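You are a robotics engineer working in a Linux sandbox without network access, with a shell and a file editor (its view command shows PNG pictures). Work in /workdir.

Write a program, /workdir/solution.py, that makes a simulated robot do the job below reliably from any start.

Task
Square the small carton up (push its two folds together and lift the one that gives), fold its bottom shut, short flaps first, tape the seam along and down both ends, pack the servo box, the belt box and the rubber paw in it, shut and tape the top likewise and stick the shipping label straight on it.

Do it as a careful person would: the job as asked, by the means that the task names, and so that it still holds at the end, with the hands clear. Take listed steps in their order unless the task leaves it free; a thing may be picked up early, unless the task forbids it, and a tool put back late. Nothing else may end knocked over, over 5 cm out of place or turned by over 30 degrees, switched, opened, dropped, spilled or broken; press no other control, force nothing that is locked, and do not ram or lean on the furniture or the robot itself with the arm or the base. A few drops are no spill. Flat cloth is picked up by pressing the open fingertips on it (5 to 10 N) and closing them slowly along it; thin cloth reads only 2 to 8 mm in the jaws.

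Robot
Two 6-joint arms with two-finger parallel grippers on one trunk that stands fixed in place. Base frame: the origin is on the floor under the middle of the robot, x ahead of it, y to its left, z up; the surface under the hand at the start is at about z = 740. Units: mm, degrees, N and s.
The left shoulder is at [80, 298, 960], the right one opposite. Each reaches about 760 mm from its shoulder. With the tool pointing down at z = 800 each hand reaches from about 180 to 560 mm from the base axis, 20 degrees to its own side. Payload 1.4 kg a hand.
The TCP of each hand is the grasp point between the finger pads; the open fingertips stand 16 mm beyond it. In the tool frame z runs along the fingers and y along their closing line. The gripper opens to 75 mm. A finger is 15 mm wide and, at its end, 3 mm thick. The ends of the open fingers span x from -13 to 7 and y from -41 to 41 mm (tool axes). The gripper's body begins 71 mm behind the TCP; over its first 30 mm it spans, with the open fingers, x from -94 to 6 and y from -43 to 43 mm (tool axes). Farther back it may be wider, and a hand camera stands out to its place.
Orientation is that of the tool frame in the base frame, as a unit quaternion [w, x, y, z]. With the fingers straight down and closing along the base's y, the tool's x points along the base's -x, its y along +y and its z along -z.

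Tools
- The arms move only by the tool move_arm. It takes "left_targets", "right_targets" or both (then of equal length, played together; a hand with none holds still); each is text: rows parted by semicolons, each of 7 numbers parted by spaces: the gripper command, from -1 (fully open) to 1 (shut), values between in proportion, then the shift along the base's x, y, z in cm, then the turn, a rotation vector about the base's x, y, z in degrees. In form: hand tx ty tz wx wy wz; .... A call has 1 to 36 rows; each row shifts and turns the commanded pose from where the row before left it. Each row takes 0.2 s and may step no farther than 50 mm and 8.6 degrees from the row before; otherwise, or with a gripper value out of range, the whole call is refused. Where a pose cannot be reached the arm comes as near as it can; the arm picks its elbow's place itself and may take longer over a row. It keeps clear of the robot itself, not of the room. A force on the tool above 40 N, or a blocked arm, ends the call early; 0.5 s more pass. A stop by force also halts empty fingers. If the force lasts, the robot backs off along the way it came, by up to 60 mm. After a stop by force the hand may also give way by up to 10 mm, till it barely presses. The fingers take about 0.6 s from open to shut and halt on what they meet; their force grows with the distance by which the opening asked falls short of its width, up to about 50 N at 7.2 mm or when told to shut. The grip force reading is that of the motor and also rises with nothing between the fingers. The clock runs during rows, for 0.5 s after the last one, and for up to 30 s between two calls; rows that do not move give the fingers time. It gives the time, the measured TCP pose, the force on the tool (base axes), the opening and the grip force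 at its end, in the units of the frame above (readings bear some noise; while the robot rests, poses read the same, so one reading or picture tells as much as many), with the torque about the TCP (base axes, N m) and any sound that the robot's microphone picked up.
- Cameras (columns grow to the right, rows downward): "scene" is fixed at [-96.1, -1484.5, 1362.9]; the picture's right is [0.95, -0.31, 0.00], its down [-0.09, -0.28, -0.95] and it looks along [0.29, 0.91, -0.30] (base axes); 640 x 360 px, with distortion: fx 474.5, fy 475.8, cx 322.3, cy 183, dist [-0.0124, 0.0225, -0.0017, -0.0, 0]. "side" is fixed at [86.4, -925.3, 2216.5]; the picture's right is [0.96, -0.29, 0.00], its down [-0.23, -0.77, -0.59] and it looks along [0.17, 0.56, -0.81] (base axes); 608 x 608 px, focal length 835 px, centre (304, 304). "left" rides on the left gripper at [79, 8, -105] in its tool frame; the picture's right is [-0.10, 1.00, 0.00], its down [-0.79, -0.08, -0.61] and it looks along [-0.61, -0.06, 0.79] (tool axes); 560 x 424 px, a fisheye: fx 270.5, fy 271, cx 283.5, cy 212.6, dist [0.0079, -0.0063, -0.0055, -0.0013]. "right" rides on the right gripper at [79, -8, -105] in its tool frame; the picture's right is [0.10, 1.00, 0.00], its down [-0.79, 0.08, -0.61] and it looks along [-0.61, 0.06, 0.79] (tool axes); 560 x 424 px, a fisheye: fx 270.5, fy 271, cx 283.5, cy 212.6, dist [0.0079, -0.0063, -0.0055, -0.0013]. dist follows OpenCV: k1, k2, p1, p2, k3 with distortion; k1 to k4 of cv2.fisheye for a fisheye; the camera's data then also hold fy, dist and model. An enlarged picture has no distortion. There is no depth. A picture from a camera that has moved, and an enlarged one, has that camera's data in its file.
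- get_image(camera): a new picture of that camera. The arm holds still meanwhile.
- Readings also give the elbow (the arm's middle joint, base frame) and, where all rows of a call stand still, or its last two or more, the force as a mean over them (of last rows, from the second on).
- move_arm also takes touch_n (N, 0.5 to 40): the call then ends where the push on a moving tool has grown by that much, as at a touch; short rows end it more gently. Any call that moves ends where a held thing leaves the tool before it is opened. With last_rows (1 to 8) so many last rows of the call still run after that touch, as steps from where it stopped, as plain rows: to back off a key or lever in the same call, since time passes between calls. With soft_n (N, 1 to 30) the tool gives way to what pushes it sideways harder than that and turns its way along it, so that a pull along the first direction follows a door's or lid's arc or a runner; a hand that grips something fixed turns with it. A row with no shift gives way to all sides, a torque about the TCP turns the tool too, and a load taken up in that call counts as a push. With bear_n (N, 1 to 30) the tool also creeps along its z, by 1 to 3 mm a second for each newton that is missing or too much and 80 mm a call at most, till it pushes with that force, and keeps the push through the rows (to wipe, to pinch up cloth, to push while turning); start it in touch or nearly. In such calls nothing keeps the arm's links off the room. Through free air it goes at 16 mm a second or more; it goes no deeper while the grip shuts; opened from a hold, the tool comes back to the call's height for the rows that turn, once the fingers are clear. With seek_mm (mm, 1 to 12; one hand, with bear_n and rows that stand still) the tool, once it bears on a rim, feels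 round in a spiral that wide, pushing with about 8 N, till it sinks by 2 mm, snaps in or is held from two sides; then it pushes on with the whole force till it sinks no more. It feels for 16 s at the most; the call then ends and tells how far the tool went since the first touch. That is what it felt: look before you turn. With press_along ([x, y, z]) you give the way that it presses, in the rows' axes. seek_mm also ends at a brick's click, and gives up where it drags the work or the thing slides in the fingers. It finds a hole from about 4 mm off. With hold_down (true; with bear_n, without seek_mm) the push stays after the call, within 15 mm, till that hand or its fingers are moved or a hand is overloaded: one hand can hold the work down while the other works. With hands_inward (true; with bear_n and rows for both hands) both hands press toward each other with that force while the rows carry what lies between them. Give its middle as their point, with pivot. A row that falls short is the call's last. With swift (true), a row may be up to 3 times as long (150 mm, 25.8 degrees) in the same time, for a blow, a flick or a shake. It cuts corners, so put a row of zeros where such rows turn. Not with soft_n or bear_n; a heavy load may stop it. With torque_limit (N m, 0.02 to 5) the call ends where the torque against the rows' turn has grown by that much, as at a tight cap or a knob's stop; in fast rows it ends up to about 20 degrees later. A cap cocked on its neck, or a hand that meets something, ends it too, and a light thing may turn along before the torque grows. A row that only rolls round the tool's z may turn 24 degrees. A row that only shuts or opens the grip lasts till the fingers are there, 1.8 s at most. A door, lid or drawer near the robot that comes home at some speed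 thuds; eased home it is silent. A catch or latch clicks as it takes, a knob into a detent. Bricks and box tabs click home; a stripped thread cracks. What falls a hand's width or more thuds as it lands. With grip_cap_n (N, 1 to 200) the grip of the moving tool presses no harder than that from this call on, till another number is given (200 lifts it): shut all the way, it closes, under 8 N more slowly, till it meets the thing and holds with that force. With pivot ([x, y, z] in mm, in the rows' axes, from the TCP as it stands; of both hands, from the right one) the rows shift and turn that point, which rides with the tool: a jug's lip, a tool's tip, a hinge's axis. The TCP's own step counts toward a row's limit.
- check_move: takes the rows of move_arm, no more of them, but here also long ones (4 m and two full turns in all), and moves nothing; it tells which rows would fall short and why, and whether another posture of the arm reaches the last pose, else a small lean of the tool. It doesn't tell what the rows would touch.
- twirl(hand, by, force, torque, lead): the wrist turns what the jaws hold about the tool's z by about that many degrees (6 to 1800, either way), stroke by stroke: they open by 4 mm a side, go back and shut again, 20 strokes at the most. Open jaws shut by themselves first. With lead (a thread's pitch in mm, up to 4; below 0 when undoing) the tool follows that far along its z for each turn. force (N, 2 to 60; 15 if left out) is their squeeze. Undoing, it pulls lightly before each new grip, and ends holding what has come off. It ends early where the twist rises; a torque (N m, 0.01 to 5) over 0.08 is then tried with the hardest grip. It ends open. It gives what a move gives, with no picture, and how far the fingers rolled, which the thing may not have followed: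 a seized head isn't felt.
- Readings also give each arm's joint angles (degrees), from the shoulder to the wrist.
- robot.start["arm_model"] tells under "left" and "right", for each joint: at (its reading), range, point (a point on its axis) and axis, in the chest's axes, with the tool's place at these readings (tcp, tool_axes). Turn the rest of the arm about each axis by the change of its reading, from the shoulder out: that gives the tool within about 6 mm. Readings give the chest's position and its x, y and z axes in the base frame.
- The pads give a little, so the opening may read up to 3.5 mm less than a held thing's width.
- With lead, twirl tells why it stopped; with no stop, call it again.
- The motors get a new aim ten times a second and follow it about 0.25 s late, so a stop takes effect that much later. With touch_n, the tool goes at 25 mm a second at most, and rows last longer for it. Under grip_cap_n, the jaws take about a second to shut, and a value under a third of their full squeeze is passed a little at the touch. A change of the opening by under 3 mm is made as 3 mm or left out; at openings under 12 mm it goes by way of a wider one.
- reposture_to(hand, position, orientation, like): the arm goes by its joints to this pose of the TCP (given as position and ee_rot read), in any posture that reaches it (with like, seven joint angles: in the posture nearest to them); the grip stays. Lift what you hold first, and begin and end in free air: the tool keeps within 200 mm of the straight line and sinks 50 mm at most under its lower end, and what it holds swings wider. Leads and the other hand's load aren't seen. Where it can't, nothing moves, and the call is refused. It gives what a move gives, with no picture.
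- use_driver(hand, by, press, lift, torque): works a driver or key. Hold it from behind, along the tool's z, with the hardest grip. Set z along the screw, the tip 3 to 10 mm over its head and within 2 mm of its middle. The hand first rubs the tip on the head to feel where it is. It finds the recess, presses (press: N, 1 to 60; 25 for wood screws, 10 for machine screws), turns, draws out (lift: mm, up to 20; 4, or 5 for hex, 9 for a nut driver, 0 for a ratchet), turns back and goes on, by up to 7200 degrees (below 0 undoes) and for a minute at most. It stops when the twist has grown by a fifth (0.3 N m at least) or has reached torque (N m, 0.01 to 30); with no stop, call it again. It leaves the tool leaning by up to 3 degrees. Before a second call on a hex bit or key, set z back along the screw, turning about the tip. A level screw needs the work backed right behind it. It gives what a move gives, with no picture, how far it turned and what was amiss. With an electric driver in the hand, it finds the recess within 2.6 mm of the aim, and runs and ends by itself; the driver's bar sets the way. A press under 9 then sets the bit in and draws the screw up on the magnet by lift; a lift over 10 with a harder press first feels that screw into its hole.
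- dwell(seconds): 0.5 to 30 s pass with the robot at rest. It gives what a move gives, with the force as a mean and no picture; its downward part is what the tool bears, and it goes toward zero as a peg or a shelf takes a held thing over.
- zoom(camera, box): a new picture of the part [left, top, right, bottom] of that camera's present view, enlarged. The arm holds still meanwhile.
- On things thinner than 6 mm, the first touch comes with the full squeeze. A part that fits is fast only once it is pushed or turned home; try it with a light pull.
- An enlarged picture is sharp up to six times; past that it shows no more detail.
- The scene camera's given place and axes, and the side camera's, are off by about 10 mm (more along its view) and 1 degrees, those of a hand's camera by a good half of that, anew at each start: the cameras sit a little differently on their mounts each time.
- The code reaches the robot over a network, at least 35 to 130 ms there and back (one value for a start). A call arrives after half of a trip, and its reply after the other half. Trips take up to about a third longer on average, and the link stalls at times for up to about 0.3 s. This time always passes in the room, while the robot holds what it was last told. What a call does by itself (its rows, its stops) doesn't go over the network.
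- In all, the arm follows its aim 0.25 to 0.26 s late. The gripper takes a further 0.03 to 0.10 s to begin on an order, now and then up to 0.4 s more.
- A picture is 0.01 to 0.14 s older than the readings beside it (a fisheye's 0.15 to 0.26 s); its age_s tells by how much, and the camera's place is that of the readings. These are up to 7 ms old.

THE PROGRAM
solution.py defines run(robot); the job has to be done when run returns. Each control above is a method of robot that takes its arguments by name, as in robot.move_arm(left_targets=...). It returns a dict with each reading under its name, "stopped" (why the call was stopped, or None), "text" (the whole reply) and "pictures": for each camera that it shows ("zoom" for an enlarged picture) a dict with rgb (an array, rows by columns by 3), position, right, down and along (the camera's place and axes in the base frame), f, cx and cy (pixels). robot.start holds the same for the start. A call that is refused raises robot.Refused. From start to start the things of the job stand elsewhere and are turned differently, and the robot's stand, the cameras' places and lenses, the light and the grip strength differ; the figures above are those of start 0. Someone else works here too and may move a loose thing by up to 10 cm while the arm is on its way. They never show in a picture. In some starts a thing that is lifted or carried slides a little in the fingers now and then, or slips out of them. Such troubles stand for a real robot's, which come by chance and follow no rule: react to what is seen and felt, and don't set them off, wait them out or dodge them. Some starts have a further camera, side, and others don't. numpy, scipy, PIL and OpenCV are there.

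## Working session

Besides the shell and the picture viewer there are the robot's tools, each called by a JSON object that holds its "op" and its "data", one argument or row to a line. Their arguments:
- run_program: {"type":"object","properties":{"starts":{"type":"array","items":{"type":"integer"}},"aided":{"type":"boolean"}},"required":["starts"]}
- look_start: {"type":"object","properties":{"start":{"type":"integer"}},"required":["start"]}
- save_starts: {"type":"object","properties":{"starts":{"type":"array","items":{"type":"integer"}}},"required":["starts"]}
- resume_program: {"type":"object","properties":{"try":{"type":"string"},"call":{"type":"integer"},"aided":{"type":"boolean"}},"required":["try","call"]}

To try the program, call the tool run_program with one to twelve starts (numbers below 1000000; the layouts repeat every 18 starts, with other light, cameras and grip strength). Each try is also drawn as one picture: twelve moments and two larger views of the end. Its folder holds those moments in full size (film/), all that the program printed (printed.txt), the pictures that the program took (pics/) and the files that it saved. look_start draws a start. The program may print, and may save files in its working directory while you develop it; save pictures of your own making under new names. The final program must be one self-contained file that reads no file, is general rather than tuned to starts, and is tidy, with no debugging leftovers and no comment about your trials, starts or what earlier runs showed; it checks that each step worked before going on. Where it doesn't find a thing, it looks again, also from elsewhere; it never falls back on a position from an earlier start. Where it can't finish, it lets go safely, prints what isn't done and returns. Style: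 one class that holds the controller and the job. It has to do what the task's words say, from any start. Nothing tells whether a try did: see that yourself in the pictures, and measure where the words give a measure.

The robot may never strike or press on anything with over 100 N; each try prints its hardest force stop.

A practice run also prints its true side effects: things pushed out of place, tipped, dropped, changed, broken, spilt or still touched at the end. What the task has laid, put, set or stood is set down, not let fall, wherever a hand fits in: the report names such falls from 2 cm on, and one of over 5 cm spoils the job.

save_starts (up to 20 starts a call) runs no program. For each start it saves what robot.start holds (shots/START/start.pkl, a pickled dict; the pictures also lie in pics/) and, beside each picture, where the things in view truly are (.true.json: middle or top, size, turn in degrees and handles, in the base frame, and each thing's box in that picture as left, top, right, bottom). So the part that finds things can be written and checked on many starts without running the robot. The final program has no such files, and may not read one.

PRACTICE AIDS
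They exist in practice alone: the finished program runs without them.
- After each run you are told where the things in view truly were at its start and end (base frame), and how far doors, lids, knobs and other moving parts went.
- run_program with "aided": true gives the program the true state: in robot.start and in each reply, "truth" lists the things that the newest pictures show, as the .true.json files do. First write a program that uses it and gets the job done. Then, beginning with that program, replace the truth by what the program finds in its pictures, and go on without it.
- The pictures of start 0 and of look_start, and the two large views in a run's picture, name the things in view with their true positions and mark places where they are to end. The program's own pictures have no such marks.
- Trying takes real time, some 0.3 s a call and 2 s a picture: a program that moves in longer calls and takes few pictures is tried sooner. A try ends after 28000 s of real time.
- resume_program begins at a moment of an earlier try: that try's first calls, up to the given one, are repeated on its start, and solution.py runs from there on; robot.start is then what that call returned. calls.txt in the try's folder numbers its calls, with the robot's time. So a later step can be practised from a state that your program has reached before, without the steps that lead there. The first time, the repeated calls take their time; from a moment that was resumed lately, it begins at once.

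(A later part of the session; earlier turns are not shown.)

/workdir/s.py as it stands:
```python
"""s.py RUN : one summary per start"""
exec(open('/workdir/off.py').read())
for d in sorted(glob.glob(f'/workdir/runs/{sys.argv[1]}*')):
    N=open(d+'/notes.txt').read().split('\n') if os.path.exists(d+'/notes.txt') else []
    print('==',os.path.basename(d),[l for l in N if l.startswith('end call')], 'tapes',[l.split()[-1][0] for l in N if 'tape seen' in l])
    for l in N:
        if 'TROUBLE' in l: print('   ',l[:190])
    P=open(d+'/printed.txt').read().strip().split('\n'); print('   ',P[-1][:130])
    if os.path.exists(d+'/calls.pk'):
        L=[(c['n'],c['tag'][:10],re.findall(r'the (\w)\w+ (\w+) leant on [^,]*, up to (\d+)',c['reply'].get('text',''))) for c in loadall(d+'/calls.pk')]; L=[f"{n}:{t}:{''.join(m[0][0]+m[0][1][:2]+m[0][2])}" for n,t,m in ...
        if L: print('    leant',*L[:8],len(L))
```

```bash
cd /workdir && python3 s.py 083 2>&1 | cut -c1-260 | head -90
```

```text
== 083_start54 ['end call 852 t 1670.2 cpu 102'] tapes ['T', 'T']
    488   TROUBLE a move ended early: stopped in row 2 (left hand): the force on the tool passed its limit at 42 N (the readings are from after the stop); the commanded ['take_item', 'settle', '
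    The carton is packed, taped and labelled.
== 083_start55 ['end call 914 t 1838.5 cpu 123'] tapes ['F', 'T', 'T']
    889   TROUBLE a move ended early: stopped in row 25 (right hand): the force on the tool passed its limit at 40 N (the readings are from after the stop); the command ['stick', 'lay_label', 'r
    The carton is packed, taped and labelled.
== 083_start57 ['end call 817 t 1694.3 cpu 109'] tapes ['T', 'T']
    The carton is packed, taped and labelled.
== 083_start60 ['end call 802 t 1650.3 cpu 140'] tapes ['T', 'T']
    The carton is packed, taped and labelled.
== 083_start61 ['end call 852 t 1774.7 cpu 152'] tapes ['T', 'T']
    The carton is packed, taped and labelled.
== 083_start62 ['end call 807 t 1691.7 cpu 148'] tapes ['T', 'T']
    The carton is packed, taped and labelled.
== 083_start63 ['end call 888 t 1781.9 cpu 109'] tapes ['T', 'F', 'T']
    The carton is packed, taped and labelled.
== 083_start64 ['end call 889 t 1826.2 cpu 104'] tapes ['T', 'T']
    530   TROUBLE the belt box is not in the jaws ['attempt', 'put_in', 'take_item']
    The carton is packed, taped and labelled.
== 083_start65 ['end call 817 t 1669.3 cpu 112'] tapes ['T', 'T']
    The carton is packed, taped and labelled.
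== 083_start66 ['end call 848 t 1637.8 cpu 109'] tapes ['T', 'T']
    The carton is packed, taped and labelled.
== 083_start69 ['end call 857 t 1733.0 cpu 143'] tapes ['T', 'T']
    453   TROUBLE the servo box is not to be seen ['pack', 'look', 'see_thing']
    The carton is packed, taped and labelled.
== 083_start71 ['end call 832 t 1717.2 cpu 118'] tapes ['T', 'T']
    143   TROUBLE a move ended early: stopped in row 21 (right hand): the force on the tool passed its limit at 40 N (the readings are from after the stop); the command ['turn', 'carry', 'run_ro
    The carton is packed, taped and labelled.
```

```bash
cd /workdir && sed -n 180,480p src/f_job.py
```

```text
        """
        def course():
            return np.linspace(self.gun, np.r_[place[:2], self.gun[2] + wrap(place[2] - self.gun[2]), 0], 9)

        def reach(held):
            margins = [[margin_of('right', self.gun_at(held, row, height)) for height in (0, 70)] for row in course()]
            return np.cumprod(np.min(margins, 1) > 3).sum()
        frame, held = gun_frame(*self.gun), max(CARRY_GRIPS, key=reach)
        if self.gun[3]:
            return self.push_gun(at(frame, *HUB + 70 * Z) + 22 * Z, -frame.R[:, 2], 0)
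        if reach(held) < 2:
            return self.push_gun(at(frame, *HUB + 24 * Z), unit((HOIST[:3] - frame.p) * (X + Y)), 10)
        self.take_gun(held, self.gun)
        rows, carton = course()[:max(reach(held), 1)], carton_box(self.carton)
        self.gun_home = self.gun if self.gun_home is None else self.gun_home
        height = 18
        if any(box_gap(carton, at(gun_frame(*row), *GUN_SPHERES[:, :3].T), GUN_SPHERES[:, 3]) < 0 for row in rows[1:]):
            height += 2 * carton.half[2]
            self.travel(left=HOME)
        self.drive(8, gain=0, right=[self.gun_at(held, self.gun, 4), *[self.gun_at(held, row, height) for row in rows]])
        self.lay_gun(held, rows[-1])

    def move_gun(self, place, within):
        self.insist(lambda: gun_gap(self.gun, place) < within, lambda: self.shift_gun(place), self.see_gun, tries=10)

    def park_gun(self):
        self.park = self.parking_place() if self.park is None else self.park
        self.move_gun(self.park, 20)

    def return_gun(self):
        self.move_gun(self.park if self.gun_home is None else self.gun_home, 28)

    # -------------------------------------------------------------------------------------------- the flat carton

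    def drag_sheet(self):
        """Slide the flat carton, or turn it by up to 60 degrees, under the fingertips of both hands."""
        start, way_there = vec(*self.carton[:3]), self.sheet_way()
        places = np.vstack([start, way_there[np.abs(way_there[:, 2] - start[2]) < 60][::-2][::-1]])
        half_way = (start[2] + places[-1, 2]) / 2

        def aim(hand, place, height):
            frame = on_table(place[0], place[1], place[2] - half_way)
            return Aim(at(frame, 0, -SIDE[hand] * 100, height), frame.R @ axes(mix(-Z, X, 25), -X))

        def dragging(hand):
            aims = [aim(hand, place, 8) for place in places]
            pulls = unit(np.diff([step.p for step in aims], axis=0))
            return [step._replace(force=3.6 * pull - 5 * Z, gives=Z) for step, pull in zip(aims, [ZERO, *pulls])]
        self.opening = {hand: OPEN for hand in HANDS}
        self.travel(**{hand: aim(hand, start, 100) for hand in HANDS})
        self.settle(3, turn_gain=0.7, **{hand: aim(hand, start, 26) for hand in HANDS})
        self.drive(7, 3, gain=0.7, **{hand: dragging(hand) for hand in HANDS})
        self.settle(5, 7, **{hand: dragging(hand)[-1] for hand in HANDS})
        self.withdraw(*HANDS, back=0, up=90)
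        self.carton = self.carton._replace(x=places[-1, 0], y=places[-1, 1], yaw=places[-1, 2])

    def lay_out(self):
        allowances = iter((35, 35, 45, 60, 80, 110, 150))

        def lies_well():
            return self.sheet_cost(vec(*self.carton[:3])) < self.sheet_cost(self.sheet_way()[-1]) + next(allowances)
        self.insist(lies_well, self.drag_sheet, tries=6)

    def open_sheet(self, ledge_height):
        """Hold the lower sheet by the strip that the upper one leaves free, push the other fold in and lift it over."""
        carton = self.carton
        front = on_table(*at(carton_frame(carton), -WIDTH / 2 * cosd(carton.wall), 0, 0)[:2], carton.yaw)
        holding, lifting = front.R @ axes(vec(0.24, 0.53, -1), -X), front.R @ axes(mix(-Z, -X, 30), -Y)
        low_finger, low = TIP - 39 * np.sign(lifting[2, 1]) * Y, min(ledge_height - 6, 1)

        def lift(x, z, force=ZERO):
            return Aim(at(front, x, -25, z), lifting, low_finger, front.R @ force)

        def swing(first, last, push):
            radii = {angle: np.interp(angle, (10, 60), (150, 138)) for angle in np.linspace(first, last, 2 + abs(last - first) // 5)}
            self.drive(gain=0, right=[lift(108 + radius * cosd(angle), radius * sind(angle) - 3 * cosd(angle),
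                                           vec(-push * max(0, 1 - angle / 60), 0, cosd(angle)))
                                      for angle, radius in radii.items()])

        def expect(wall):
            x, y, _ = at(front, WIDTH / 2 * cosd(wall), 0, 0)
            self.carton = carton._replace(x=x, y=y, wall=wall)
        self.opening = {'left': SHUT, 'right': OPEN}
        self.travel(left=Aim(at(front, 5, -150, 100), holding), right=lift(280, 100))
        self.settle(1.5, left=Aim(at(front, 5, -140, ledge_height + 3), holding), right=lift(276, 6))
        for y in np.linspace(-136, -113, 7):
            self.drive(gain=0.8, left=Aim(at(front, 5, y, ledge_height), holding, gives=front.R[:, 1]))
        self.drive(4, gain=0, left=Aim(at(front, 5, -113, 3), holding, force=way(front, 0, 1, -8)))
        self.drive(4, gain=0, right=[lift(274, low), lift(258, low, -3 * X)])
        swing(2, 35, 3)
        expect(35)
        if self.fit_carton([self.picture('left')], search=False) > SURE and self.carton.wall > 24:
            swing(35, 155, 2)
            self.wait(3)
            swing(155, 65, 0)
            expect(88)
        else:
            swing(35, 2, 0)
            expect(FLAT.wall)
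        self.drive(15, gain=0, left=[Aim(at(front, 5, y, z), holding) for y, z in ((-116, 16), (-140, 45), (-150, 110))],
                   right=[lift(250, z) for z in ((115, 125, 140) if self.carton.wall > 45 else (20, 60, 110))])

    def square_up(self):
        heights = iter((7, 9.5, 4.5, 7, 2, 11))
        self.insist(lambda: self.carton.wall > 84, lambda: self.open_sheet(next(heights)), tries=6)

    # ----------------------------------------------------------------------------------------- handling the carton

    def clasp(self, course, swing, outcome):
        """Squeeze the carton's end walls between one pad of each hand, and take that line through rows of x, y, z and yaw."""
        def aims(x, y, z, yaw, gap=0, squeeze=0):
            frame, result = Pose(vec(x, y, z), spin(Z, yaw)), {}
            for hand in HANDS:
                inward = way(frame, -SIDE[hand], 0, 0)
                R = frame.R @ spin(X, 10 if hand == 'left' else swing) @ axes(mix(-Z, -SIDE[hand] * X, 32), -Y)
                result[hand] = Aim(frame.p - (LENGTH / 2 + CARD + gap) * inward, R,
                                   TIP - OPEN / 2 * np.sign(R[:, 1] @ inward) * Y, squeeze * (inward + 0.14 * Z),
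                                   gives=inward * bool(squeeze))
            return result
        box = carton_box(self.carton)
        above = vec(0, 0, max(55, box.p[2] + box.half[2] + 15 - course[0][2]), 0)
        self.opening = {hand: OPEN for hand in HANDS}
        self.travel(**aims(*course[0] + above, 20))
        self.drive(gain=0.7, **aims(*course[0], 15))
        self.drive(**aims(*course[0], 6))
        self.drive(5, **aims(*course[0], 0, 5))
        self.carton = outcome
        for row in course[1:]:
            self.drive(**aims(*row, 0, 5))
        self.lag = {hand: lag / 3 for hand, lag in self.lag.items()}
        self.drive(gain=0.7, **aims(*course[-1], 16))
        self.drive(20, gain=0, **aims(*course[-1] + above, 25))

    def shift_carton(self, start, goal):
        """Clasp the carton along the line at x, y, z and yaw, and carry it just clear of the table to x, y and yaw."""
        change = np.insert(goal, 2, start[2]) - start
        self.clasp([start + share * change + (0, 0, lift, 0)
                    for share, lift in ((0, 0), (0, 9), (0.35, 9), (0.7, 9), (1, 9), (1, 0))],
                   30, Carton(*goal, *self.carton[3:]))

    def swing_tube(self):
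        """Turn the lying tube on the bench, so that the right hand has room to reach into it."""
        carton = self.carton
        line = at(carton_frame(carton), (WIDTH / 2 - 17) * cosd(carton.wall), 0, WIDTH * sind(carton.wall) - 10)
        self.shift_carton(np.r_[line, carton.yaw], np.r_[self.bench + (-5, 5), -48])

    def carry(self, lean, course):
        """Pinch the short flap at +x and take the carton through rows of x, y, yaw, roll and lift, to stand at the last."""
        carton, shear = self.carton, spin(Z, self.carton.wall - 90)
        reach = 74 if carton.lying else 62
        point = (LENGTH + CARD) / 2 * X + shear @ vec(-reach * sind(carton.flaps[1]), -22, HINGES[1] + reach)

        def aim(x, y, yaw, roll, lift, back=0, lean=lean):
            height = middle_height(carton) * cosd(roll) + (WIDTH / 2 + CARD) * sind(roll)
            body = Pose(vec(x, y, TABLE + height + lift), spin(Z, yaw) @ spin(X, roll))
            return Aim(at(body, *point), body.R @ shear @ axes(mix(-Z, -Y, lean), -Y), back * Z)
        start = (*carton[:3], 90 * carton.lying)
        self.opening['right'] = 40
        self.travel(right=aim(*start, 70 * carton.lying, 55))
        self.settle(turn_gain=0.7, right=aim(*start, 0, 45))
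        self.settle(3, 12, right=aim(*start, 0))
        pinched = 1.2 < self.grip('right', SHUT) < 6
        if pinched:
            start = course[-1][:4]
            self.carton = Carton(*start[:3], *carton[3:5], False, carton.shut)
            self.drive(gain=0, right=[aim(*row) for row in course])
            self.drive(5, gain=0, right=aim(*start, 1))
        self.grip('right', 30)
        self.drive(15, gain=0, right=aim(*start, 1, 55, min(lean, 5) if pinched else lean))

    def stand_up(self):
        """Roll the lying carton up, so that the end to be worked on is on top."""
        def roll():
            start, goal = vec(*self.carton[:3]), np.r_[self.bench - (8, 12), PACK_YAW if self.carton.shut else -150]
            self.carry(32, [(*start + share * (goal - start), angle, lift)
                            for share, angle, lift in ((0.06, 75, 10), (0.45, 45, 22), (0.75, 20, 22), (1, 0, 16))])
        self.insist(lambda: not self.carton.lying, lambda: self.swing_tube() if self.carton.yaw < -60 else roll(), tries=5)

    def turn_to(self, place, yaw, within):
        """Bring the standing carton to a place and a heading: by a short flap while that stands up, else clasped."""
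        def turn():
            start, goal = vec(*self.carton[:3]), np.r_[place, yaw - (self.carton.wall - 90) / 2]
            if self.carton.flaps[1] < 20:
                self.carry(-15, [(*start + share * (goal - start), 0, 10) for share in (0, 0.25, 0.5, 0.75, 1)])
            else:
                self.shift_carton(np.insert(start, 2, TABLE + top_of(self.carton) - 22), goal)

        def is_there():
            return norm(place - self.carton[:2]) < 3.5 * within and abs(yaw - yaw_of(square_frame(self.carton))) < within
        self.insist(is_there, turn)

    def tip_over(self):
        """Tip the carton on to a long wall, sliding it back on its edge to make room."""
        self.turn_to(self.bench, WORK_YAW - 6, 6)
        frame, height = square_frame(self.carton), top_of(self.carton)
        slides = grid(np.arange(-20, 51, 10), np.arange(-200, -129, 10), 0)
        far_end = grid(np.linspace(-115, 115, 7), (130 + height, 155 + height), 0)
        room = on_map(self.free_room, at(frame, *np.moveaxis(slides[:, None] + far_end, -1, 0))).min(-1)
        off_table = np.maximum(15 - on_map(self.edge_room, at(frame, *(slides + (-60, 77, 0)).T)), 0)
        too_near = np.maximum(240 - at(frame, *(slides + (-113, 8, 0)).T)[:, 0], 0)
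        slide = slides[np.argmin(np.maximum(20 - room, 0) + off_table + 3 * too_near + norm(slides + 150 * Y) / 8)]
        x, y, _ = at(frame, *slide + (77 + middle_height(self.carton)) * Y)
        self.clasp([np.r_[at(frame, *vec(0, 77, up) + share * slide + spin(X, -angle) @ vec(0, -134, height - 17)), yaw_of(frame)]
                    for angle, share, up in ((0, 0, 0), (10, 0, 0), (15, 0.5, 0), (21, 1, 0), (30, 1, -3), (42, 1, -3),
                                             (55, 1, -3), (70, 1, -3), (82, 1, 0), (90, 1, 0))],
                   42, Carton(x, y, yaw_of(frame), 180 - self.carton.wall, np.zeros(4), True, True))

    # ----------------------------------------------------------------------------------------------------- folding

    def flap_aims(self, flaps, angles, radii=56, pushes=0, sinks=2, ups=0):
        """Aims for the shut fingertips of both hands on opposite flaps; they push inward, or outward if pushes < 0."""
        aims, frame = {}, square_frame(self.carton)
        for hand, (flap, angle, radius, push, sink, up) in zip(HANDS, np.broadcast(flaps, angles, radii, pushes, sinks, ups)):
            hinge = crease(self.carton, flap)
            inward = hinge.R[:, 0]
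            if flaps == SHORT:
                side, lean = frame.R[:, 1], np.interp(angle, (0, 100), (15, 6))
                out, aside = np.interp(angle, (0, 80, 120, 150, 175), (11, 16, 11, 2, -7)), 1.3 * lean - 42
            else:
                side, lean, aside = frame.R[:, 0], 35 if hand == 'left' else -10, 0
                out = np.interp(angle, (-10, 0, 80), (0, 0, 12) if hand == 'left' else (8, 20, 30))
            normal = mix(inward, -Z, angle)
            point = hinge.p + radius * mix(Z, inward, angle) - sink * normal + aside * side + (1 + up) * Z
            R = jaw_axes(np.tan(np.radians(out)) * inward + np.tan(np.radians(lean)) * side - Z, inward, -side)
            aims[hand] = Aim(point, R, force=push * normal)
        return aims

    def bend(self, flaps, angles, radii, pushes, sinks=2):
        """Push two flaps to angles, and harder while a hand falls short."""
        aims = self.flap_aims(flaps, angles, radii, pushes, sinks)
        for _ in range(3):
            if max(miss @ unit(aims[hand].force) for hand, miss in self.drive(**aims).items()) < 5:
                return

    def leave_flaps(self, flaps, angles, radii, rest):
        """Let flaps spring back through the angles, take the hands away, and expect the flaps to rest at `rest`."""
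        for angle in angles:
            self.lag = {hand: lag / 2 for hand, lag in self.lag.items()}
            self.drive(gain=0, **self.flap_aims(flaps, angle, radii, sinks=12))
        self.drive(15, gain=0, **self.flap_aims(flaps, angles[-1], radii, sinks=25, ups=100 - np.array(radii)))
        folds = self.carton.flaps.copy()
        folds[list(flaps)] = rest
        self.carton = self.carton._replace(flaps=folds)

    def spread(self):
        """Bend the long flaps outward, so that the short ones pass between them."""
        self.opening = {hand: SHUT for hand in HANDS}
        self.travel(**self.flap_aims(LONG, 26, 46, sinks=-5, ups=55))
        for angle, push in ((26, 0), (5, 0), (-10, -5), (-20, -6.5), (-28, -6.5)):
            self.bend(LONG, angle, 46, push, -5)
        self.drive(gain=0, **self.flap_aims(LONG, 8, 46, sinks=-5))
        self.drive(15, gain=0, **self.flap_aims(LONG, 8, 46, sinks=-5, ups=60))
        self.carton = self.carton._replace(flaps=np.r_[self.carton.flaps[:2], -5, -5])

    def fold(self, flaps, which):
        """Fold one of two opposite flaps down.

        The carton is too light to stay put meanwhile, so the other hand backs it up: low on the other flap
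        while that is still stiff, else on the wall below it.
        """
        def pair(folding, backing):
            return np.roll([folding, backing], which)
        now, other = self.carton.flaps[np.roll(flaps, which)]
        brace, low = (12, 32) if other < 15 else (0, -12)
        radii, start, push = pair(62, low), pair(now - 22, 0), CREASE_MOMENTS[flaps[which]] / 62
        self.opening = {hand: SHUT for hand in HANDS}
        self.travel(**self.flap_aims(flaps, start, radii, sinks=pair(2, 26), ups=pair(50, 100 - low)))
        self.drive(gain=0.7, **self.flap_aims(flaps, start, radii, sinks=pair(2, 20)))
        self.bend(flaps, pair(now, 0), radii, 1)
        for angle in np.linspace(now, 87, 2 + int(80 - now) // 14)[1:]:
            self.bend(flaps, pair(angle, brace * min(1, 1.6 * cosd(angle))), radii, pair(push, push * cosd(angle)))
        self.wait(3)
        self.leave_flaps(flaps, [pair(angle, 0) for angle in (65, 42)], radii, pair(48, other))

    def overfold(self):
        """Fold both short flaps far into the carton, so that they spring back no farther than to level."""
        start = self.carton.flaps[:2].min()
        self.opening = {hand: SHUT for hand in HANDS}
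        self.travel(**self.flap_aims(SHORT, start - 18, 48, ups=50))
        self.drive(gain=0.7, **self.flap_aims(SHORT, start - 18, 48))
        for angle in [*np.linspace(start + 8, 150, 7), 162, 172]:
            self.bend(SHORT, angle, 48, np.interp(angle - start, (0, 40), (1, 6)) * np.interp(angle, (90, 120), (0.9, 0.7)))
        self.wait(3)
        self.leave_flaps(SHORT, (150, 130, 110, 85, 60), 48, 98)

    def fold_pair(self, flaps):
        for which, flap in enumerate(flaps):
            self.insist(lambda: self.carton.flaps[flap] > 36, lambda: self.fold(flaps, which))

    def fold_short_flaps(self):
        self.spread()
        self.fold_pair(SHORT)
        self.insist(lambda: self.carton.flaps[:2].min() > 88, self.overfold)

    def fold_long_flaps(self):
        self.turn_to(self.bench, TAPE_YAW - 3, 5)
        self.fold_pair(LONG)

    # ------------------------------------------------------------------------------------------------------ taping

    def press_shut(self):
```

```bash
cd /workdir && cat src/d_arm.py
```

```text
class Packer:
    """The controller of both arms, what it sees, and the job."""

    def __init__(self, robot):
        self.robot = robot
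        self.reading = robot.start
        self.random = np.random.default_rng(0)
        self.errors = {hand: np.zeros(12) for hand in HANDS}    # of six joint readings, camera place and camera turn
        self.mount = {}    # each hand camera's pose on its tool, as told
        self.wood = {}    # the table's tint in each hand camera
        self.order = {hand: self.read_pose(hand) for hand in HANDS}    # the commanded poses, in the robot's own terms
        self.lag = {hand: np.zeros(6) for hand in HANDS}    # what has to be added to an aim for the hand to get there
        self.opening = {hand: OPEN for hand in HANDS}
        self.load = {hand: () for hand in HANDS}    # spheres that cover what a hand holds
        self.busy = {hand: False for hand in HANDS}    # whether a hand presses on something or holds it
        self.heard = ''
        self.floor = TABLE + 130    # free travel stays above this height
        self.edge_room = self.free_room = None    # maps of the distance to the table's edge and to the things on it
        self.leaflet = self.gun = None
        self.carton = self.last_seen = None    # the carton as it should now be, and as it was last seen
        self.sealed = False    # whether the end that is worked on was seen to be fully taped
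        self.bench = self.dock = None    # where the carton is folded and taped, and where it is packed
        self.park = self.gun_home = None    # where the gun lies ready, and where it belongs
        self.held = {}    # the width of what a hand carries, and how to lay that down should the job break off
        self.slant = 0    # how far the fingers that hold the label point aside of its length
        self.to_pack = [SERVO, BELT, PAW]
        self.sights = {}    # where the small things were last seen

    # ------------------------------------------------------------------------------------------------ the arms

    def read_pose(self, hand):
        w, x, y, z = self.reading[f'{hand}_ee_rot']
        return Pose(vec(*self.reading[f'{hand}_position']), Rotation.from_quat([x, y, z, w]).as_matrix())

    def width(self, hand):
        return self.reading[f'{hand}_width']

    def true_pose(self, hand, read):
        return shifted(hand, read, lambda *arm: self.errors[hand][:6] + droop(*arm))

    def as_read(self, hand, true):
        return shifted(hand, true, lambda *arm: -self.errors[hand][:6] - droop(*arm))

    def pose(self, hand):
        return self.true_pose(hand, self.read_pose(hand))

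    def joints(self, hand):
        return inverse(hand, self.order[hand])[0]

    def command(self, hand, aim):
        """The pose to order for an aim. Where the arm falls short, the tool leans outward, or the joints stop at their ends."""
        def order(lean):
            R = spin(np.cross(aim.p - SHOULDER[hand], Z), lean) @ turned(self.lag[hand][3:]) @ aim.R
            pose = Pose(aim.p + self.lag[hand][:3] - R @ aim.tip, R)
            return pose if inverse(hand, pose)[1] < -12 else self.as_read(hand, loaded(hand, pose, aim.p, aim.force, aim.moment))
        for pose in map(order, range(0, 41, 2)):
            if inverse(hand, pose)[1] > 2:
                return pose
        q, margin = inverse(hand, order(0))
        if margin < -10:
            raise RuntimeError(f'the {hand} hand cannot reach {aim.p.round()}')
        return forward(hand, np.clip(q, *(JOINT_RANGE + (3, -3)).T))[0]

    def play(self, paths, step=35, swing=7, rest=0, **options):
        """Move hands together through lists of commanded poses, in rows of at most `step` mm and `swing` degrees."""
        rows = []
        for leg in zip(*[zip([self.order[hand], *path], path) for hand, path in paths.items()]):
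            moves = np.array([np.r_[end.p - start.p, rotvec(end.R @ start.R.T)] for start, end in leg])
            count = 1 + int(max(norm(moves[:, :3]).max() / step, norm(moves[:, 3:]).max() / swing))
            rows += [moves / count] * count
        rows += [np.zeros((len(paths), 6))] * rest
        self.heard = ''
        for first in range(0, len(rows), 36):
            self.run_rows(list(paths), np.array(rows[first:first + 36]), options)

    def run_rows(self, hands, rows, options):
        """Make one call with rows of shifts and turns for each hand, and keep track of the commanded poses."""
        targets = {f'{hand}_targets': rows_text(self.opening[hand], rows[:, i]) for i, hand in enumerate(hands)}
        self.reading = self.robot.move_arm(**targets, **options)
        self.heard += str(self.reading.get('heard') or '')
        trouble = self.reading['stopped']
        short = re.search(r'(left|right) hand out of reach.*?row (\d+).*?by ([\d.]+) mm and ([\d.]+)', self.reading['text'])
        if short and not trouble:
            trouble, rows = short[0], rows[:int(short[2])]
            last = rows[-1, hands.index(short[1])]
            rows[-1] *= max(1 - (float(short[3]) + 5 * float(short[4])) / (norm(last[:3]) + 5 * norm(last[3:]) + 1e-6), 0)
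        for row in rows:
            for hand, move in zip(hands, row):
                self.order[hand] = Pose(self.order[hand].p + move[:3], turned(move[3:]) @ self.order[hand].R)
        if self.reading['stopped']:
            self.order = {hand: self.read_pose(hand) for hand in HANDS}
        for hand, (width, _) in list(self.held.items()):
            if self.width(hand) < width - 8 or f'({hand} hand): the held thing left' in str(trouble):
                self.carries(hand, ())
                trouble = f'the {hand} hand has lost what it held'
        if trouble:
            raise RuntimeError(f'a move ended early: {trouble}')

    def carries(self, hand, spheres, put_back=None):
        """Note the spheres that cover what a hand now holds, if anything, and how to lay it down."""
        self.load[hand] = spheres
        self.held.pop(hand, None)
        if put_back:
            self.held[hand] = self.width(hand), put_back

    def drive(self, step=12, swing=5, gain=0.5, turn_gain=0.0, **aims):
        """Move hands in straight lines to an aim or through a list of aims, and learn how far they lag behind."""
        aims = {hand: aim if isinstance(aim, list) else [aim] for hand, aim in aims.items()}
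        self.play({hand: [self.command(hand, aim) for aim in path] for hand, path in aims.items()}, step, swing)
        misses = {}
        for hand, path in aims.items():
            aim, pose = path[-1], self.pose(hand)
            self.busy[hand] = aim.force.any() or len(self.load[hand]) > 0
            misses[hand] = aim.p - at(pose, *aim.tip)
            self.lag[hand] = self.lag[hand] + np.r_[gain * (misses[hand] - aim.gives * (misses[hand] @ aim.gives)),
                                                    turn_gain * rotvec(aim.R @ pose.R.T)]
            self.lag[hand] = np.clip(self.lag[hand], -vec(25, 25, 25, 8, 8, 8), vec(25, 25, 25, 8, 8, 8))
        return misses

    def settle(self, within=2.0, step=15, turn_gain=0.0, **aims):
        """Drive to aims in free air, and again until the hands are there."""
        for _ in range(4):
            if max(map(norm, self.drive(step, gain=0.8, turn_gain=turn_gain, **aims).values())) < within:
                return

    def grip(self, hand, opening, **options):
        self.opening[hand] = opening
        self.play({hand: [self.order[hand]]}, **options)
        return self.width(hand)

    def wait(self, seconds):
        self.reading = self.robot.dwell(seconds=seconds)

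    def room(self, hand, q):
        """How much room postures have, beyond a margin, to the table's things, the robot, the leaflet and the carton."""
        centres, radii = self.spheres(hand, q)
        other, other_radii = self.spheres(OTHER[hand], inverse(OTHER[hand], self.read_pose(OTHER[hand]))[0])
        apart = (cdist(centres.reshape(-1, 3), other) - other_radii).min(-1).reshape(centres.shape[:-1])
        from_base = norm(centres[..., :-17, :2] - SHOULDER[hand][:2]) - radii[:-17]
        boxes = TRUNK + [box for box in (self.leaflet, self.carton and carton_box(self.carton)) if box]
        return stack((centres[..., 2] - radii).min(-1) - self.floor, (apart - radii).min(-1) - 45, from_base.min(-1) - 90,
                     *[box_gap(box, centres, radii) - 25 for box in boxes])

    def spheres(self, hand, q):
        return arm_spheres(hand, q + self.errors[hand][:6], self.opening[hand], self.load[hand])

    def route(self, hand, goal):
        """Joint angles along a short free way to the posture `goal`, or None. Near its ends it may have less room."""
        start = self.joints(hand)
        lever = vec(6, 6, 5, 3, 3, 2)
        noise = self.random.normal(size=(400, 2, 6)) * np.linspace(0.3, 1.6, 400)[:, None, None] * (12, 12, 14, 18, 14, 14)
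        vias = np.array([0.8 * start + 0.2 * goal, 0.2 * start + 0.8 * goal]) + noise - vec(0, 8, 3, -6, 0, 0)
        vias[::3] = (start + goal) / 2 + 1.5 * noise[::3, :1] - vec(0, 10, 3, -6, 0, 0)
        ways = [np.vstack([start, via, goal]) for via in np.clip(vias, JOINT_RANGE[:, 0] + 6, JOINT_RANGE[:, 1] - 6)]
        ways.sort(key=lambda corners: norm(np.diff(corners, axis=0) * lever).sum())
        for corners in [np.array([start, goal])] + ways:
            marks = np.r_[0, np.cumsum(norm(np.diff(corners, axis=0) * lever) + 1e-6)]
            gone = np.linspace(0, marks[-1], int(marks[-1] / 20) + 2)
            q = stack(*[np.interp(gone, marks, angles) for angles in corners.T])
            room = self.room(hand, q)
            least = np.minimum(room[0] + 0.1 * gone[:, None], room[-1] + 0.1 * gone[::-1, None])
            if (room > np.minimum(least, 0) - 3).all() and np.allclose(inverse(hand, forward(hand, q)[0])[0], q):
                return q
        return None

    def travel(self, **goals):
        """Bring hands through free air, one after the other, to aims or to joint angles. An idle hand makes way."""
        idle = {hand for hand in HANDS if not self.busy[hand]}
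        for hand, goal in goals.items():
            idle.discard(hand)
            self.lag[hand] = np.zeros(6)
            q = inverse(hand, self.command(hand, goal))[0] if isinstance(goal, Aim) else goal
            may_yield = idle and q is not HOME
            path = None if may_yield and self.room(hand, q)[1] < 0 else self.route(hand, q)
            if path is None and may_yield:
                self.travel(**{OTHER[hand]: HOME})
                path = self.route(hand, q)
            if path is None:
                raise RuntimeError(f'the {hand} hand finds no free way')
            self.follow(hand, path)

    def follow(self, hand, path):
        self.lag[hand] = np.zeros(6)
        self.play({hand: [Pose(p, R) for p, R in zip(*forward(hand, path[1:])[0])]}, rest=2)

    # --------------------------------------------------------------------------------------------- the cameras

    def camera_pose(self, view):
        tool, errors, mount = self.true_pose(view.hand, view.tool), self.errors[view.hand], self.mount[view.hand]
        return Pose(at(tool, *mount.p + errors[6:9]), tool.R @ turned(errors[9:]) @ mount.R)

    def picture(self, hand, show_load=False):
        """A view from a hand's camera, with the mask of the pixels that the robot does not cover."""
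        shot = self.robot.get_image(camera=hand)['pictures'][hand]
        tool = self.read_pose(hand)
        self.mount.setdefault(hand, Pose(local(tool, shot['position']), tool.R.T @ axes(shot['along'], shot['right'])))
        view = SimpleNamespace(hand=hand, rgb=shot['rgb'], tint=tint_of(shot['rgb']), tool=tool, edges={},
                               dist=shot['dist'], focal=vec(shot['f'], shot['fy']), centre=vec(shot['cx'], shot['cy']))
        view.p, view.R = self.camera_pose(view)
        view.clear = cv2.circle(np.zeros(view.rgb.shape[:2], np.uint8), view.centre.astype(int), 272, 255, -1)
        for arm in HANDS:
            centres, radii = arm_spheres(arm, inverse(arm, self.pose(arm))[0], self.width(arm),
                                         () if show_load else self.load[arm])
            for centre, radius in zip(local(view, centres), radii):
                if centre[2] > 0.3 * norm(centre) > 0.4 * radius:
                    cv2.circle(view.clear, pixels(view, centre).astype(int),
                               int(view.focal[0] * np.arcsin(radius / norm(centre))) + 8, 0, -1)
        return view

    def face(self, hand, target, bearing, elevation=55, distance=380):
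        """Turn a hand's camera on a point from about the given bearing, elevation and distance, as the arm can manage."""
        if self.pose(hand).p[2] > self.floor:
            self.opening[hand] = SHUT
        stray = self.random.normal(size=(3000, 3)) * np.linspace(0.3, 2, 3000)[:, None]
        eyes = target + (distance + 30 * stray[:, :1]) * mix(heading(bearing + 15 * stray[:, 1]), Z,
                                                            np.minimum(elevation + 8 * stray[:, 2], 88))
        R = axes(target - eyes, heading(self.random.uniform(0, 360, 3000))) @ axes(GAZE, X).T
        q, margin = inverse(hand, Pose(eyes - R @ CAMERA, R))
        cost = dot(stray, stray) + norm(q - self.joints(hand)) / 40
        for batch in np.array_split(np.argsort(np.where(margin > 8, cost, np.inf))[:1500], 10):
            goals = q[batch][(margin[batch] > 8) & (self.room(hand, q[batch]).min(-1) > 5)]
            for path in (self.route(hand, goal) for goal in goals[:2]):
                if path is not None:
                    return self.follow(hand, path)
        raise RuntimeError(f'the {hand} camera finds no place to look from')

    def look(self, hand, *where):
        self.face(hand, *where)
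        return self.picture(hand)

    def calibrate(self, views):
        """Adjust views, features and the arms' errors until they agree. Returns the well-placed features."""
        tracks = feature_tracks(views)
        count, size = len(tracks), 6 * len(views)
        view_of, uv = map(np.array, zip(*[sight for track in tracks for sight in track]))
        point_of = np.repeat(np.arange(count), [len(track) for track in tracks])
        rays = np.array([bearings(views[i], pixel) for i, pixel in zip(view_of, uv)])
        lens = views[0]
        for turn, scale in enumerate([15] * 3 + [6] * 3 + [2.5] * 3 + [1] * 9):
            eyes, R = np.array([view.p for view in views])[view_of], np.array([view.R for view in views])[view_of]
            if turn in (0, 3, 6, 9):
                points, good = triangulate(eyes, (R @ rays[..., None])[..., 0], point_of, count)
            seen = points[point_of] - eyes
            inside = (seen[:, None] @ R)[:, 0]
            error = pixels(lens, inside) - pixels(lens, rays)
            by_point = stack(*[pixels(lens, inside + 1e-3 * e) - pixels(lens, inside) for e in (X, Y, Z)]) \
                @ R.transpose(0, 2, 1) * 1e3
            by_view = np.concatenate([-by_point, np.cross(by_point, seen[:, None])], -1)
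            weight = (good[point_of] / (1 + dot(error, error) / scale ** 2) / max(0.4, scale / 3) ** 2)[:, None, None]
            point_t, view_t = weight * by_point.transpose(0, 2, 1), weight * by_view.transpose(0, 2, 1)
            firmness = sum_by(point_of, point_t @ by_point, count) * (1 + 1e-4 * np.eye(3)) + 1e-7 * np.eye(3)
            point_pull = sum_by(point_of, point_t @ error[..., None], count)[..., 0]
            if turn == 12:
                bare = cv2.erode(np.float32(norm(self.table_tints(views)[..., 1:]) < 0.06), np.ones((3, 3)))
                sure = good & (np.linalg.inv(firmness)[:, 2, 2] < 6) & (on_map(bare, points) > 0.5)
                sure &= np.abs(points[:, 2] - TABLE) < 25
                on_top = sure & (np.abs(points[:, 2] - np.median(points[sure, 2])) < 6)
            if turn >= 12:
                firmness[on_top, 2, 2] += 0.25
                point_pull[on_top, 2] += 0.25 * (points[on_top, 2] - TABLE)
            spread = np.linalg.inv(firmness)
            link = np.zeros((count, len(views), 6, 3))
            link[point_of, view_of] = view_t @ by_point
            link = link.reshape(count, size, 3)
            matrix, pull = self.arm_terms(views)
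            matrix[:size, :size] += block_diag(*sum_by(view_of, view_t @ by_view, len(views))) \
                - np.tensordot(link @ spread, link, ((0, 2), (0, 2)))
            pull[:size] += sum_by(view_of, view_t @ error[..., None], len(views)).ravel() \
                - (link @ spread @ point_pull[..., None]).sum(0)[:, 0]
            change = -np.linalg.solve(matrix, pull)
            points = points - (spread @ (point_pull + change[:size] @ link)[..., None])[..., 0]
            for view, step in zip(views, change[:size].reshape(-1, 6)):
                view.p, view.R = view.p + step[:3], turned(np.degrees(step[3:])) @ view.R
            for hand, step in zip(HANDS, change[size:].reshape(2, 12)):
                self.errors[hand] = self.errors[hand] + step
        if (np.bincount(view_of, good[point_of] & (norm(error) < 1), len(views)) > 20).mean() < 0.6:
            raise RuntimeError('the survey shows too little to calibrate the arms')
        return points[good & (np.trace(spread, axis1=1, axis2=2) < 9)]

    def arm_terms(self, views):
        """Normal equations that tie each view to its arm, and keep the arms' errors small."""
        size = 6 * len(views)
        prior = np.tile(np.repeat([1.5, 1.5, 5, 0.35], 3) ** -2.0, 2)
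        slack = np.repeat([0.6, np.radians(0.09)], 3) ** -2.0
        matrix = np.diag(np.r_[np.zeros(size), prior])
        pull = np.r_[np.zeros(size), prior * np.concatenate([self.errors[hand] for hand in HANDS])]
        for i, view in enumerate(views):
            expected = self.camera_pose(view)
            tool, places, directions = forward(view.hand, inverse(view.hand, view.tool)[0])
            by_joints = np.radians(np.vstack([np.cross(directions, expected.p - places).T, directions.T]))
            slope = np.zeros((6, size + 24))
            slope[:, 6 * i:6 * i + 6] = np.eye(6)
            first = size + 12 * HANDS.index(view.hand)
            slope[:, first:first + 12] = -np.hstack([by_joints, block_diag(tool.R, np.radians(tool.R))])
            matrix += slope.T * slack @ slope
            pull += slope.T * slack @ np.r_[view.p - expected.p, np.radians(rotvec(view.R @ expected.R.T))]
        return matrix, pull
```

```bash
cd /workdir && for r in 54:478:492 55:875:892 71:134:147; do IFS=: read s a b <<< "$r"; echo "== $s"; awk -v a=$a -v b=$b '$1>=a && $1<=b' runs/083_start$s/moves.txt | cut -c1-230; awk -v a=$a -v b=$b '$1+0>=a-12 && $1+0<=b+12' runs/083_start$s/notes.txt | cut -c1-230; done
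```

```text
== 54
480 take_item | l at 279 273 858 miss -2 2 4 lag -1 2 3 0 0 -0 F -0 -1 2 w 61.2 
481 take_item | l at 277 275 858 miss 0 1 4 lag -1 2 6 0 0 -0 F 1 -1 0 w 61.2 
482 take_item | l at 275 277 860 miss 3 -1 2 lag 1 1 8 -0 -0 -0 F -2 1 -1 w 61.2 
484 take_item | l at 283 278 820 miss -3 1 -6 lag -1 2 3 -0 0 -0 F -2 -0 2 w 61.2 
485 take_item | l at 280 279 815 miss -0 0 -1 lag -1 2 3 -0 0 -0 F -0 1 2 w 61.2 
486 take_item | l at 281 279 788 miss -1 -1 -16 lag -2 2 -10 -0 0 -0 F -5 -5 20 w 60.7 
487 take_item | l at 281 281 785 miss -1 -2 -13 lag -3 -0 -21 -0 0 -0 F -6 -8 29 w 60.5 
488 FAILED a move ended early: stopped in row 2 (left hand): the force on the tool passed its limit at 42 N (the readings are from after the stop); the commanded pose is now the measured one
490 withdraw | l at 282 279 867 miss 0 -0 9 lag 0 0 0 0 0 0 F 1 0 -3 w 75.1 
471   spot servo box True 369 -47 745 48.0 (62, 44, 32) ([376.0, -51.0, 760.0], -132.0, 1)
475   carton 0.26 guess 385 -59 -134 92 1 -0 2 1 fit 383 -57 -133 92 1 -1 3 -1 true 391 -60 -134 93 1 -1 1 0 z 790 2.4s
478   spot belt box True 284 258 748 -69.0 (90, 40, 26) ([294.0, 255.0, 761.0], 109.0, 0)
483   spot belt box True 286 262 748 -72.0 (90, 40, 26) ([294.0, 255.0, 761.0], 109.0, 0)
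488   TROUBLE a move ended early: stopped in row 2 (left hand): the force on the tool passed its limit at 42 N (the readings are from after the stop); the commanded ['take_item', 'settle', 'run_rows']
493   spot belt box True 319 248 748 -75.0 (90, 40, 26) ([327.0, 241.0, 761.0], 106.0, 0)
497   spot belt box True 320 247 748 -75.0 (90, 40, 26) ([327.0, 241.0, 761.0], 106.0, 0)
== 55
875 lay_label | l at 395 -92 872 miss -1 -0 -0 lag -4 -2 -6 1 -0 -0 F 0 0 2 w 0.0 
876 lay_label | l at 392 -90 858 miss 0 1 1 lag -4 -2 -5 1 -0 -0 F -1 0 1 w 0.0 
877 lay_label | l at 391 -90 850 miss -0 1 -1 lag -4 -2 -6 1 -0 -0 F -1 0 2 w 0.0 
878 lay_label | r at 443 -139 862 miss -4 2 5 lag -2 1 2 0 0 0 F 4 -0 1 w 0.0 
879 lay_label | r at 436 -133 848 miss -2 2 1 lag -3 2 2 0 0 0 F 2 0 0 w 0.0 
880 lay_label | r at 433 -137 840 miss 1 6 1 lag -3 2 2 0 0 0 F 0 -0 6 w 0.0 
882 lay_label | l at 342 -41 924 miss 1 0 7 lag -4 -2 -6 1 -0 -0 F 2 -3 -3 w 11.0 
885 hold_flap | l at 440 -15 874 miss -3 -3 -8 lag 0 0 0 0 0 0 F -3 0 1 w 0.0 
886 hold_flap | l at 440 -15 859 miss -3 -2 -7 lag -1 -1 -3 0 0 0 F -0 -0 0 w 0.0 
887 hold_flap | l at 436 -13 840 miss 1 -5 2 lag -1 -3 -2 0 0 0 F -1 1 10 w 0.0 
888 hold_flap | l at 436 -12 839 miss 1 -5 4 lag -1 -5 -1 0 0 0 F 4 0 14 w 0.0 
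889 FAILED a move ended early: stopped in row 25 (right hand): the force on the tool passed its limit at 40 N (the readings are from after the stop); the commanded pose is now the measured one
891 withdraw | l at 441 8 939 miss -0 1 4 lag 0 0 0 0 0 0 F -8 1 -3 w 16.0 
889   TROUBLE a move ended early: stopped in row 25 (right hand): the force on the tool passed its limit at 40 N (the readings are from after the stop); the command ['stick', 'lay_label', 'run_rows']
897   carton 0.38 guess 441 -99 -46 93 90 90 90 90 fit 442 -98 -47 93 90 90 90 90 true 448 -103 -47 92 99 96 90 90 z 790 0.5s
899   spot label True 420 -119 841 -45.5 (114, 76, 0) ([425.0, -124.0, 840.0], -135.0, 0)
900 s17 wall 88 b 90 90 90 90 t 99 96 90 90 [502.0, -48.0, 790.0] -47.0 90
902   gun True 398 -594 31 0 ([399.0, -593.0, 769.0], 31.0, 0)
== 71
136 carry | r at 317 -115 972 miss 1 -1 -2 lag 1 -1 -2 -2 3 -0 F 0 1 1 w 40.1 
137 carry | r at 316 -116 967 miss 2 0 3 lag 2 -0 0 -3 4 -0 F -1 -1 -1 w 40.1 
138 carry | r at 320 -114 968 miss -2 -1 2 lag 0 -1 2 -5 7 0 F 2 2 1 w 40.1 
139 carry | r at 316 -117 968 miss 2 2 2 lag 2 0 3 -6 8 0 F -1 -2 -2 w 40.1 
140 carry | r at 320 -115 977 miss -2 0 -7 lag 0 0 -2 -6 8 0 F 1 0 0 w 40.1 
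141 carry | r at 316 -116 969 miss 1 1 1 lag 1 1 -1 -6 8 0 F -1 -1 -0 w 40.1 
143 FAILED a move ended early: stopped in row 21 (right hand): the force on the tool passed its limit at 40 N (the readings are from after the stop); the commanded pose is now the measured one
146 withdraw | r at 463 -175 1069 miss 0 1 4 lag 0 0 0 0 0 0 F 6 2 4 w 18.5 
133   carton 0.29 guess 427 -82 -150 89 0 1 -3 2 fit 413 -66 -141 80 0 3 1 1 true 408 -61 -141 80 0 -0 0 0 z 864 2.3s
134 s4 wall 80 b 0 0 0 0 t 0 0 2 0 [371.0, 6.0, 864.0] -141.0 90
143   TROUBLE a move ended early: stopped in row 21 (right hand): the force on the tool passed its limit at 40 N (the readings are from after the stop); the command ['turn', 'carry', 'run_rows']
150   carton 0.27 guess 435 -70 -34 80 0 3 1 1 fit 449 -74 -74 91 2 5 3 1 true 444 -67 -74 90 0 2 -0 0 z 864 8.3s
```

```bash
cd /workdir && cat t16.py | head -30; python3 t16.py 083_start71 134 146 2>&1 | cut -c1-250; python3 t16.py 083_start55 886 891 2>&1 | cut -c1-250; cat src/a_head.py
```

```text
exec(open('off.py').read())
d=rundir(sys.argv[1])
for c in loadall(d+'/calls.pk'):
    if int(sys.argv[2])<=c['n']<=int(sys.argv[3]) and c['name'] in('move_arm','dwell'):
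        r=c['reply']; print(c['n'],*[f"{h[0]} {r[h+'_position']} F {r[h+'_wrist_force']} w {r[h+'_width']} ff {r[h+'_finger_force']}" for h in HANDS if h+'_targets' in c['args']],r.get('heard') or '',r['stopped'] or '')
135 r [300.4, -107.8, 1021.5] F [-1.1, -2.4, -1.3] w 40.1 ff 0.0  
136 r [302.4, -107.7, 1014.6] F [0.2, 0.7, 1.1] w 40.1 ff 0.0  
137 r [302.5, -108.0, 1009.8] F [-1.4, -0.9, -0.9] w 40.1 ff 0.0  
138 r [305.9, -106.6, 1010.0] F [2.0, 2.2, 1.1] w 40.1 ff 0.1  
139 r [302.4, -109.5, 1010.9] F [-0.9, -2.0, -1.9] w 40.1 ff 0.1  
140 r [313.8, -116.4, 976.3] F [1.3, 0.1, 0.3] w 40.1 ff 0.0  
141 r [310.4, -117.5, 968.9] F [-0.6, -1.1, -0.2] w 40.1 ff 0.0  
142 r [311.2, -117.1, 968.3] F [-1.1, -1.7, 0.7] w 2.4 ff 59.4  
143 r [462.3, -171.7, 981.1] F [3.0, 1.3, 1.1] w 2.6 ff 60.1  stopped in row 21 (right hand): the force on the tool passed its limit at 40 N (the readings are from after the stop); the commanded pose is now the measured one
144 l [345.4, 70.4, 1103.9] F [-0.5, -1.1, 0.4] w 16.1 ff 0.0  
145 r [460.6, -172.9, 983.1] F [-3.1, -0.8, -1.7] w 18.5 ff 0.0  
146 r [451.1, -173.9, 1080.9] F [5.5, 1.8, 4.2] w 18.5 ff 0.0  
886 l [444.4, -6.7, 878.7] F [-0.4, -0.1, 0.4] w 0.0 ff 45.4  
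887 l [441.1, -4.3, 859.8] F [-0.9, 1.2, 9.9] w 0.0 ff 45.0  
888 l [441.2, -4.2, 858.7] F [3.5, 0.2, 14.4] w 0.0 ff 44.7  
889 r [450.9, -122.4, 859.2] F [0.5, -0.7, 1.1] w 0.0 ff 0.0  stopped in row 25 (right hand): the force on the tool passed its limit at 40 N (the readings are from after the stop); the commanded pose is now the measured one
890 l [438.3, -5.4, 867.3] F [3.1, -1.4, 1.8] w 16.0 ff 0.1  
891 l [445.4, 16.7, 958.8] F [-7.8, 1.1, -3.1] w 16.0 ff 0.0  
"""Make up, pack, tape and label a small carton with a two-armed robot.

The arms are soft and read their poses some millimetres wrong. So the job begins with a survey, in which
the hand cameras calibrate the arms and map the table. From then on each step looks, acts and looks again.
Units are mm, degrees and N, and places are given in the base frame unless they say otherwise.
"""
import re
from collections import namedtuple
from types import SimpleNamespace

import cv2
import numpy as np
from scipy.linalg import block_diag
from scipy.spatial.distance import cdist
from scipy.spatial.transform import Rotation

X, Y, Z = np.eye(3)
ZERO = np.zeros(3)
TABLE = 740.0

# The robot
HANDS = ('left', 'right')
SIDE = {'left': -1, 'right': 1}
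OTHER = {'left': 'right', 'right': 'left'}
SHOULDER = {'left': np.array([60.0, 300, 960]), 'right': np.array([60.0, -300, 960])}
SHOULDER_LINK, UPPER_ARM, FOREARM, WRIST_LINK, ELBOW_BEND = 20.0, 264.0, 252.25, 74.0, 13.76
WRIST_TO_TCP = np.array([44.0, 0, 166.3])
JOINT_RANGE = np.array([[-148, 173], [-88, 118], [ELBOW_BEND + 19, 175], [-88, 88], [2, 178], [-118, 118]])
STIFFNESS = np.array([80, 80, 80, 11.5, 11.5, 11.5])    # N m per radian at the motors
PLAY = np.array([0, 0.04, 0.12, 0.35, 1.0, 0])          # degrees per N m that the motors do not read
HOME = np.array([-10, 12, 95, 68, 90, -10])
OPEN, SHUT = 75.0, 0.0
TIP = np.array([0, 0, 16.0])
CAMERA = np.array([79.0, 0, -105])
GAZE = np.array([-0.3, 0, 0.954])                       # the line of sight that the fingers leave free
SURVEY_JOINTS = np.array([[0, 19, 106, 49, 131, -84], [27, 15, 119, 1, 99, -86], [24, 42, 60, 77, 78, -93],
                          [31, 40, 89, 76, 144, -101], [62, 14, 131, 62, 143, 3], [51, 31, 78, 72, 93, 103],
                          [19, 26, 93, 52, 53, 77], [-6, 16, 107, 56, 49, 78], [-31, 10, 140, -15, 43, 101]])

MAP_STEP = 5.0
MAP_X, MAP_Y = np.arange(150, 800, MAP_STEP), np.arange(-780, 500, MAP_STEP)

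# The carton: inner size, the heights of its walls (the short ones are lower), its flaps and the tape's width
LENGTH, WIDTH, CARD, FLAP, TAPE = 220.0, 150.0, 3.5, 76.0, 48.0
HINGES = np.array([44.0, 44, 48, 48])    # from the middle of the walls at -x, +x, -y and +y
CREASE_MOMENTS = (300.0, 300, 420, 420)    # N mm
SHORT, LONG = (0, 1), (3, 2)    # the flaps that the left and the right hand fold

# The tape gun as it lies on its side, with x from its handle to its roller
HUB = np.array([37.0, 11, 29])
HANDLE = np.array([-90.0, -15, 29])
ROLLER = np.array([143.0, -45, 29])
GUN_CENTRE, GUN_WEIGHT = np.array([15.0, -5, 26]), 5.0
HOIST = np.array([430.0, -430, 55, 0])    # where it is lifted and lowered, well inside the table's edges: x, y, yaw and roll

# The things to pack lie on a board about as thick as the carton's floor, and the label on a feeder
BOARD, FEEDER = TABLE + 8, TABLE + 75
LABEL_Y = -28.0    # where the label goes, from the seam

SURE = 0.16    # the least score at which a fit of the carton's edges is believed

# The carton's heading while its short flaps are folded, while it is shut and taped, and while it is packed
WORK_YAW, TAPE_YAW, PACK_YAW = -39.0, -31.0, -132.0

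Pose = namedtuple('Pose', 'p R')
Box = namedtuple('Box', 'p R half')
# The tool's point `tip` is to be at p and to exert force and moment there; along `gives` it goes where the work lets it.
Aim = namedtuple('Aim', 'p R tip force moment gives', defaults=(TIP, ZERO, ZERO, ZERO))

# The carton's middle and heading, the angle between its walls, the fold of the flaps at the end that is worked on,
# whether it lies on a long wall, whether its other end is shut, and whether the end that is worked on is taped.
Carton = namedtuple('Carton', 'x y yaw wall flaps lying shut taped', defaults=(False,))
# A thing's parts for many guesses at once: their middles, their half axes as columns, and which of them are round.
Solids = namedtuple('Solids', 'centres halves round')

# A small thing: the measure of its colour and the levels of that to try, its size, and its corners for a size.
Thing = namedtuple('Thing', 'name measure levels size corners')
# Where a thing was seen: the frame of its underside, and its size as it lies.
Sight = namedtuple('Sight', 'p R size')
# Where a thing goes in the carton, how far from its middle it is gripped, and how the tool leans along and across it.
Berth = namedtuple('Berth', 'p offset lean tilt')

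TRUNK = [Box(np.array([60.0, 0, 821]), np.eye(3), np.array([100, 400, 36])),
         Box(np.array([-30.0, 0, 1000]), np.eye(3), np.array([40, 60, 300]))]
```

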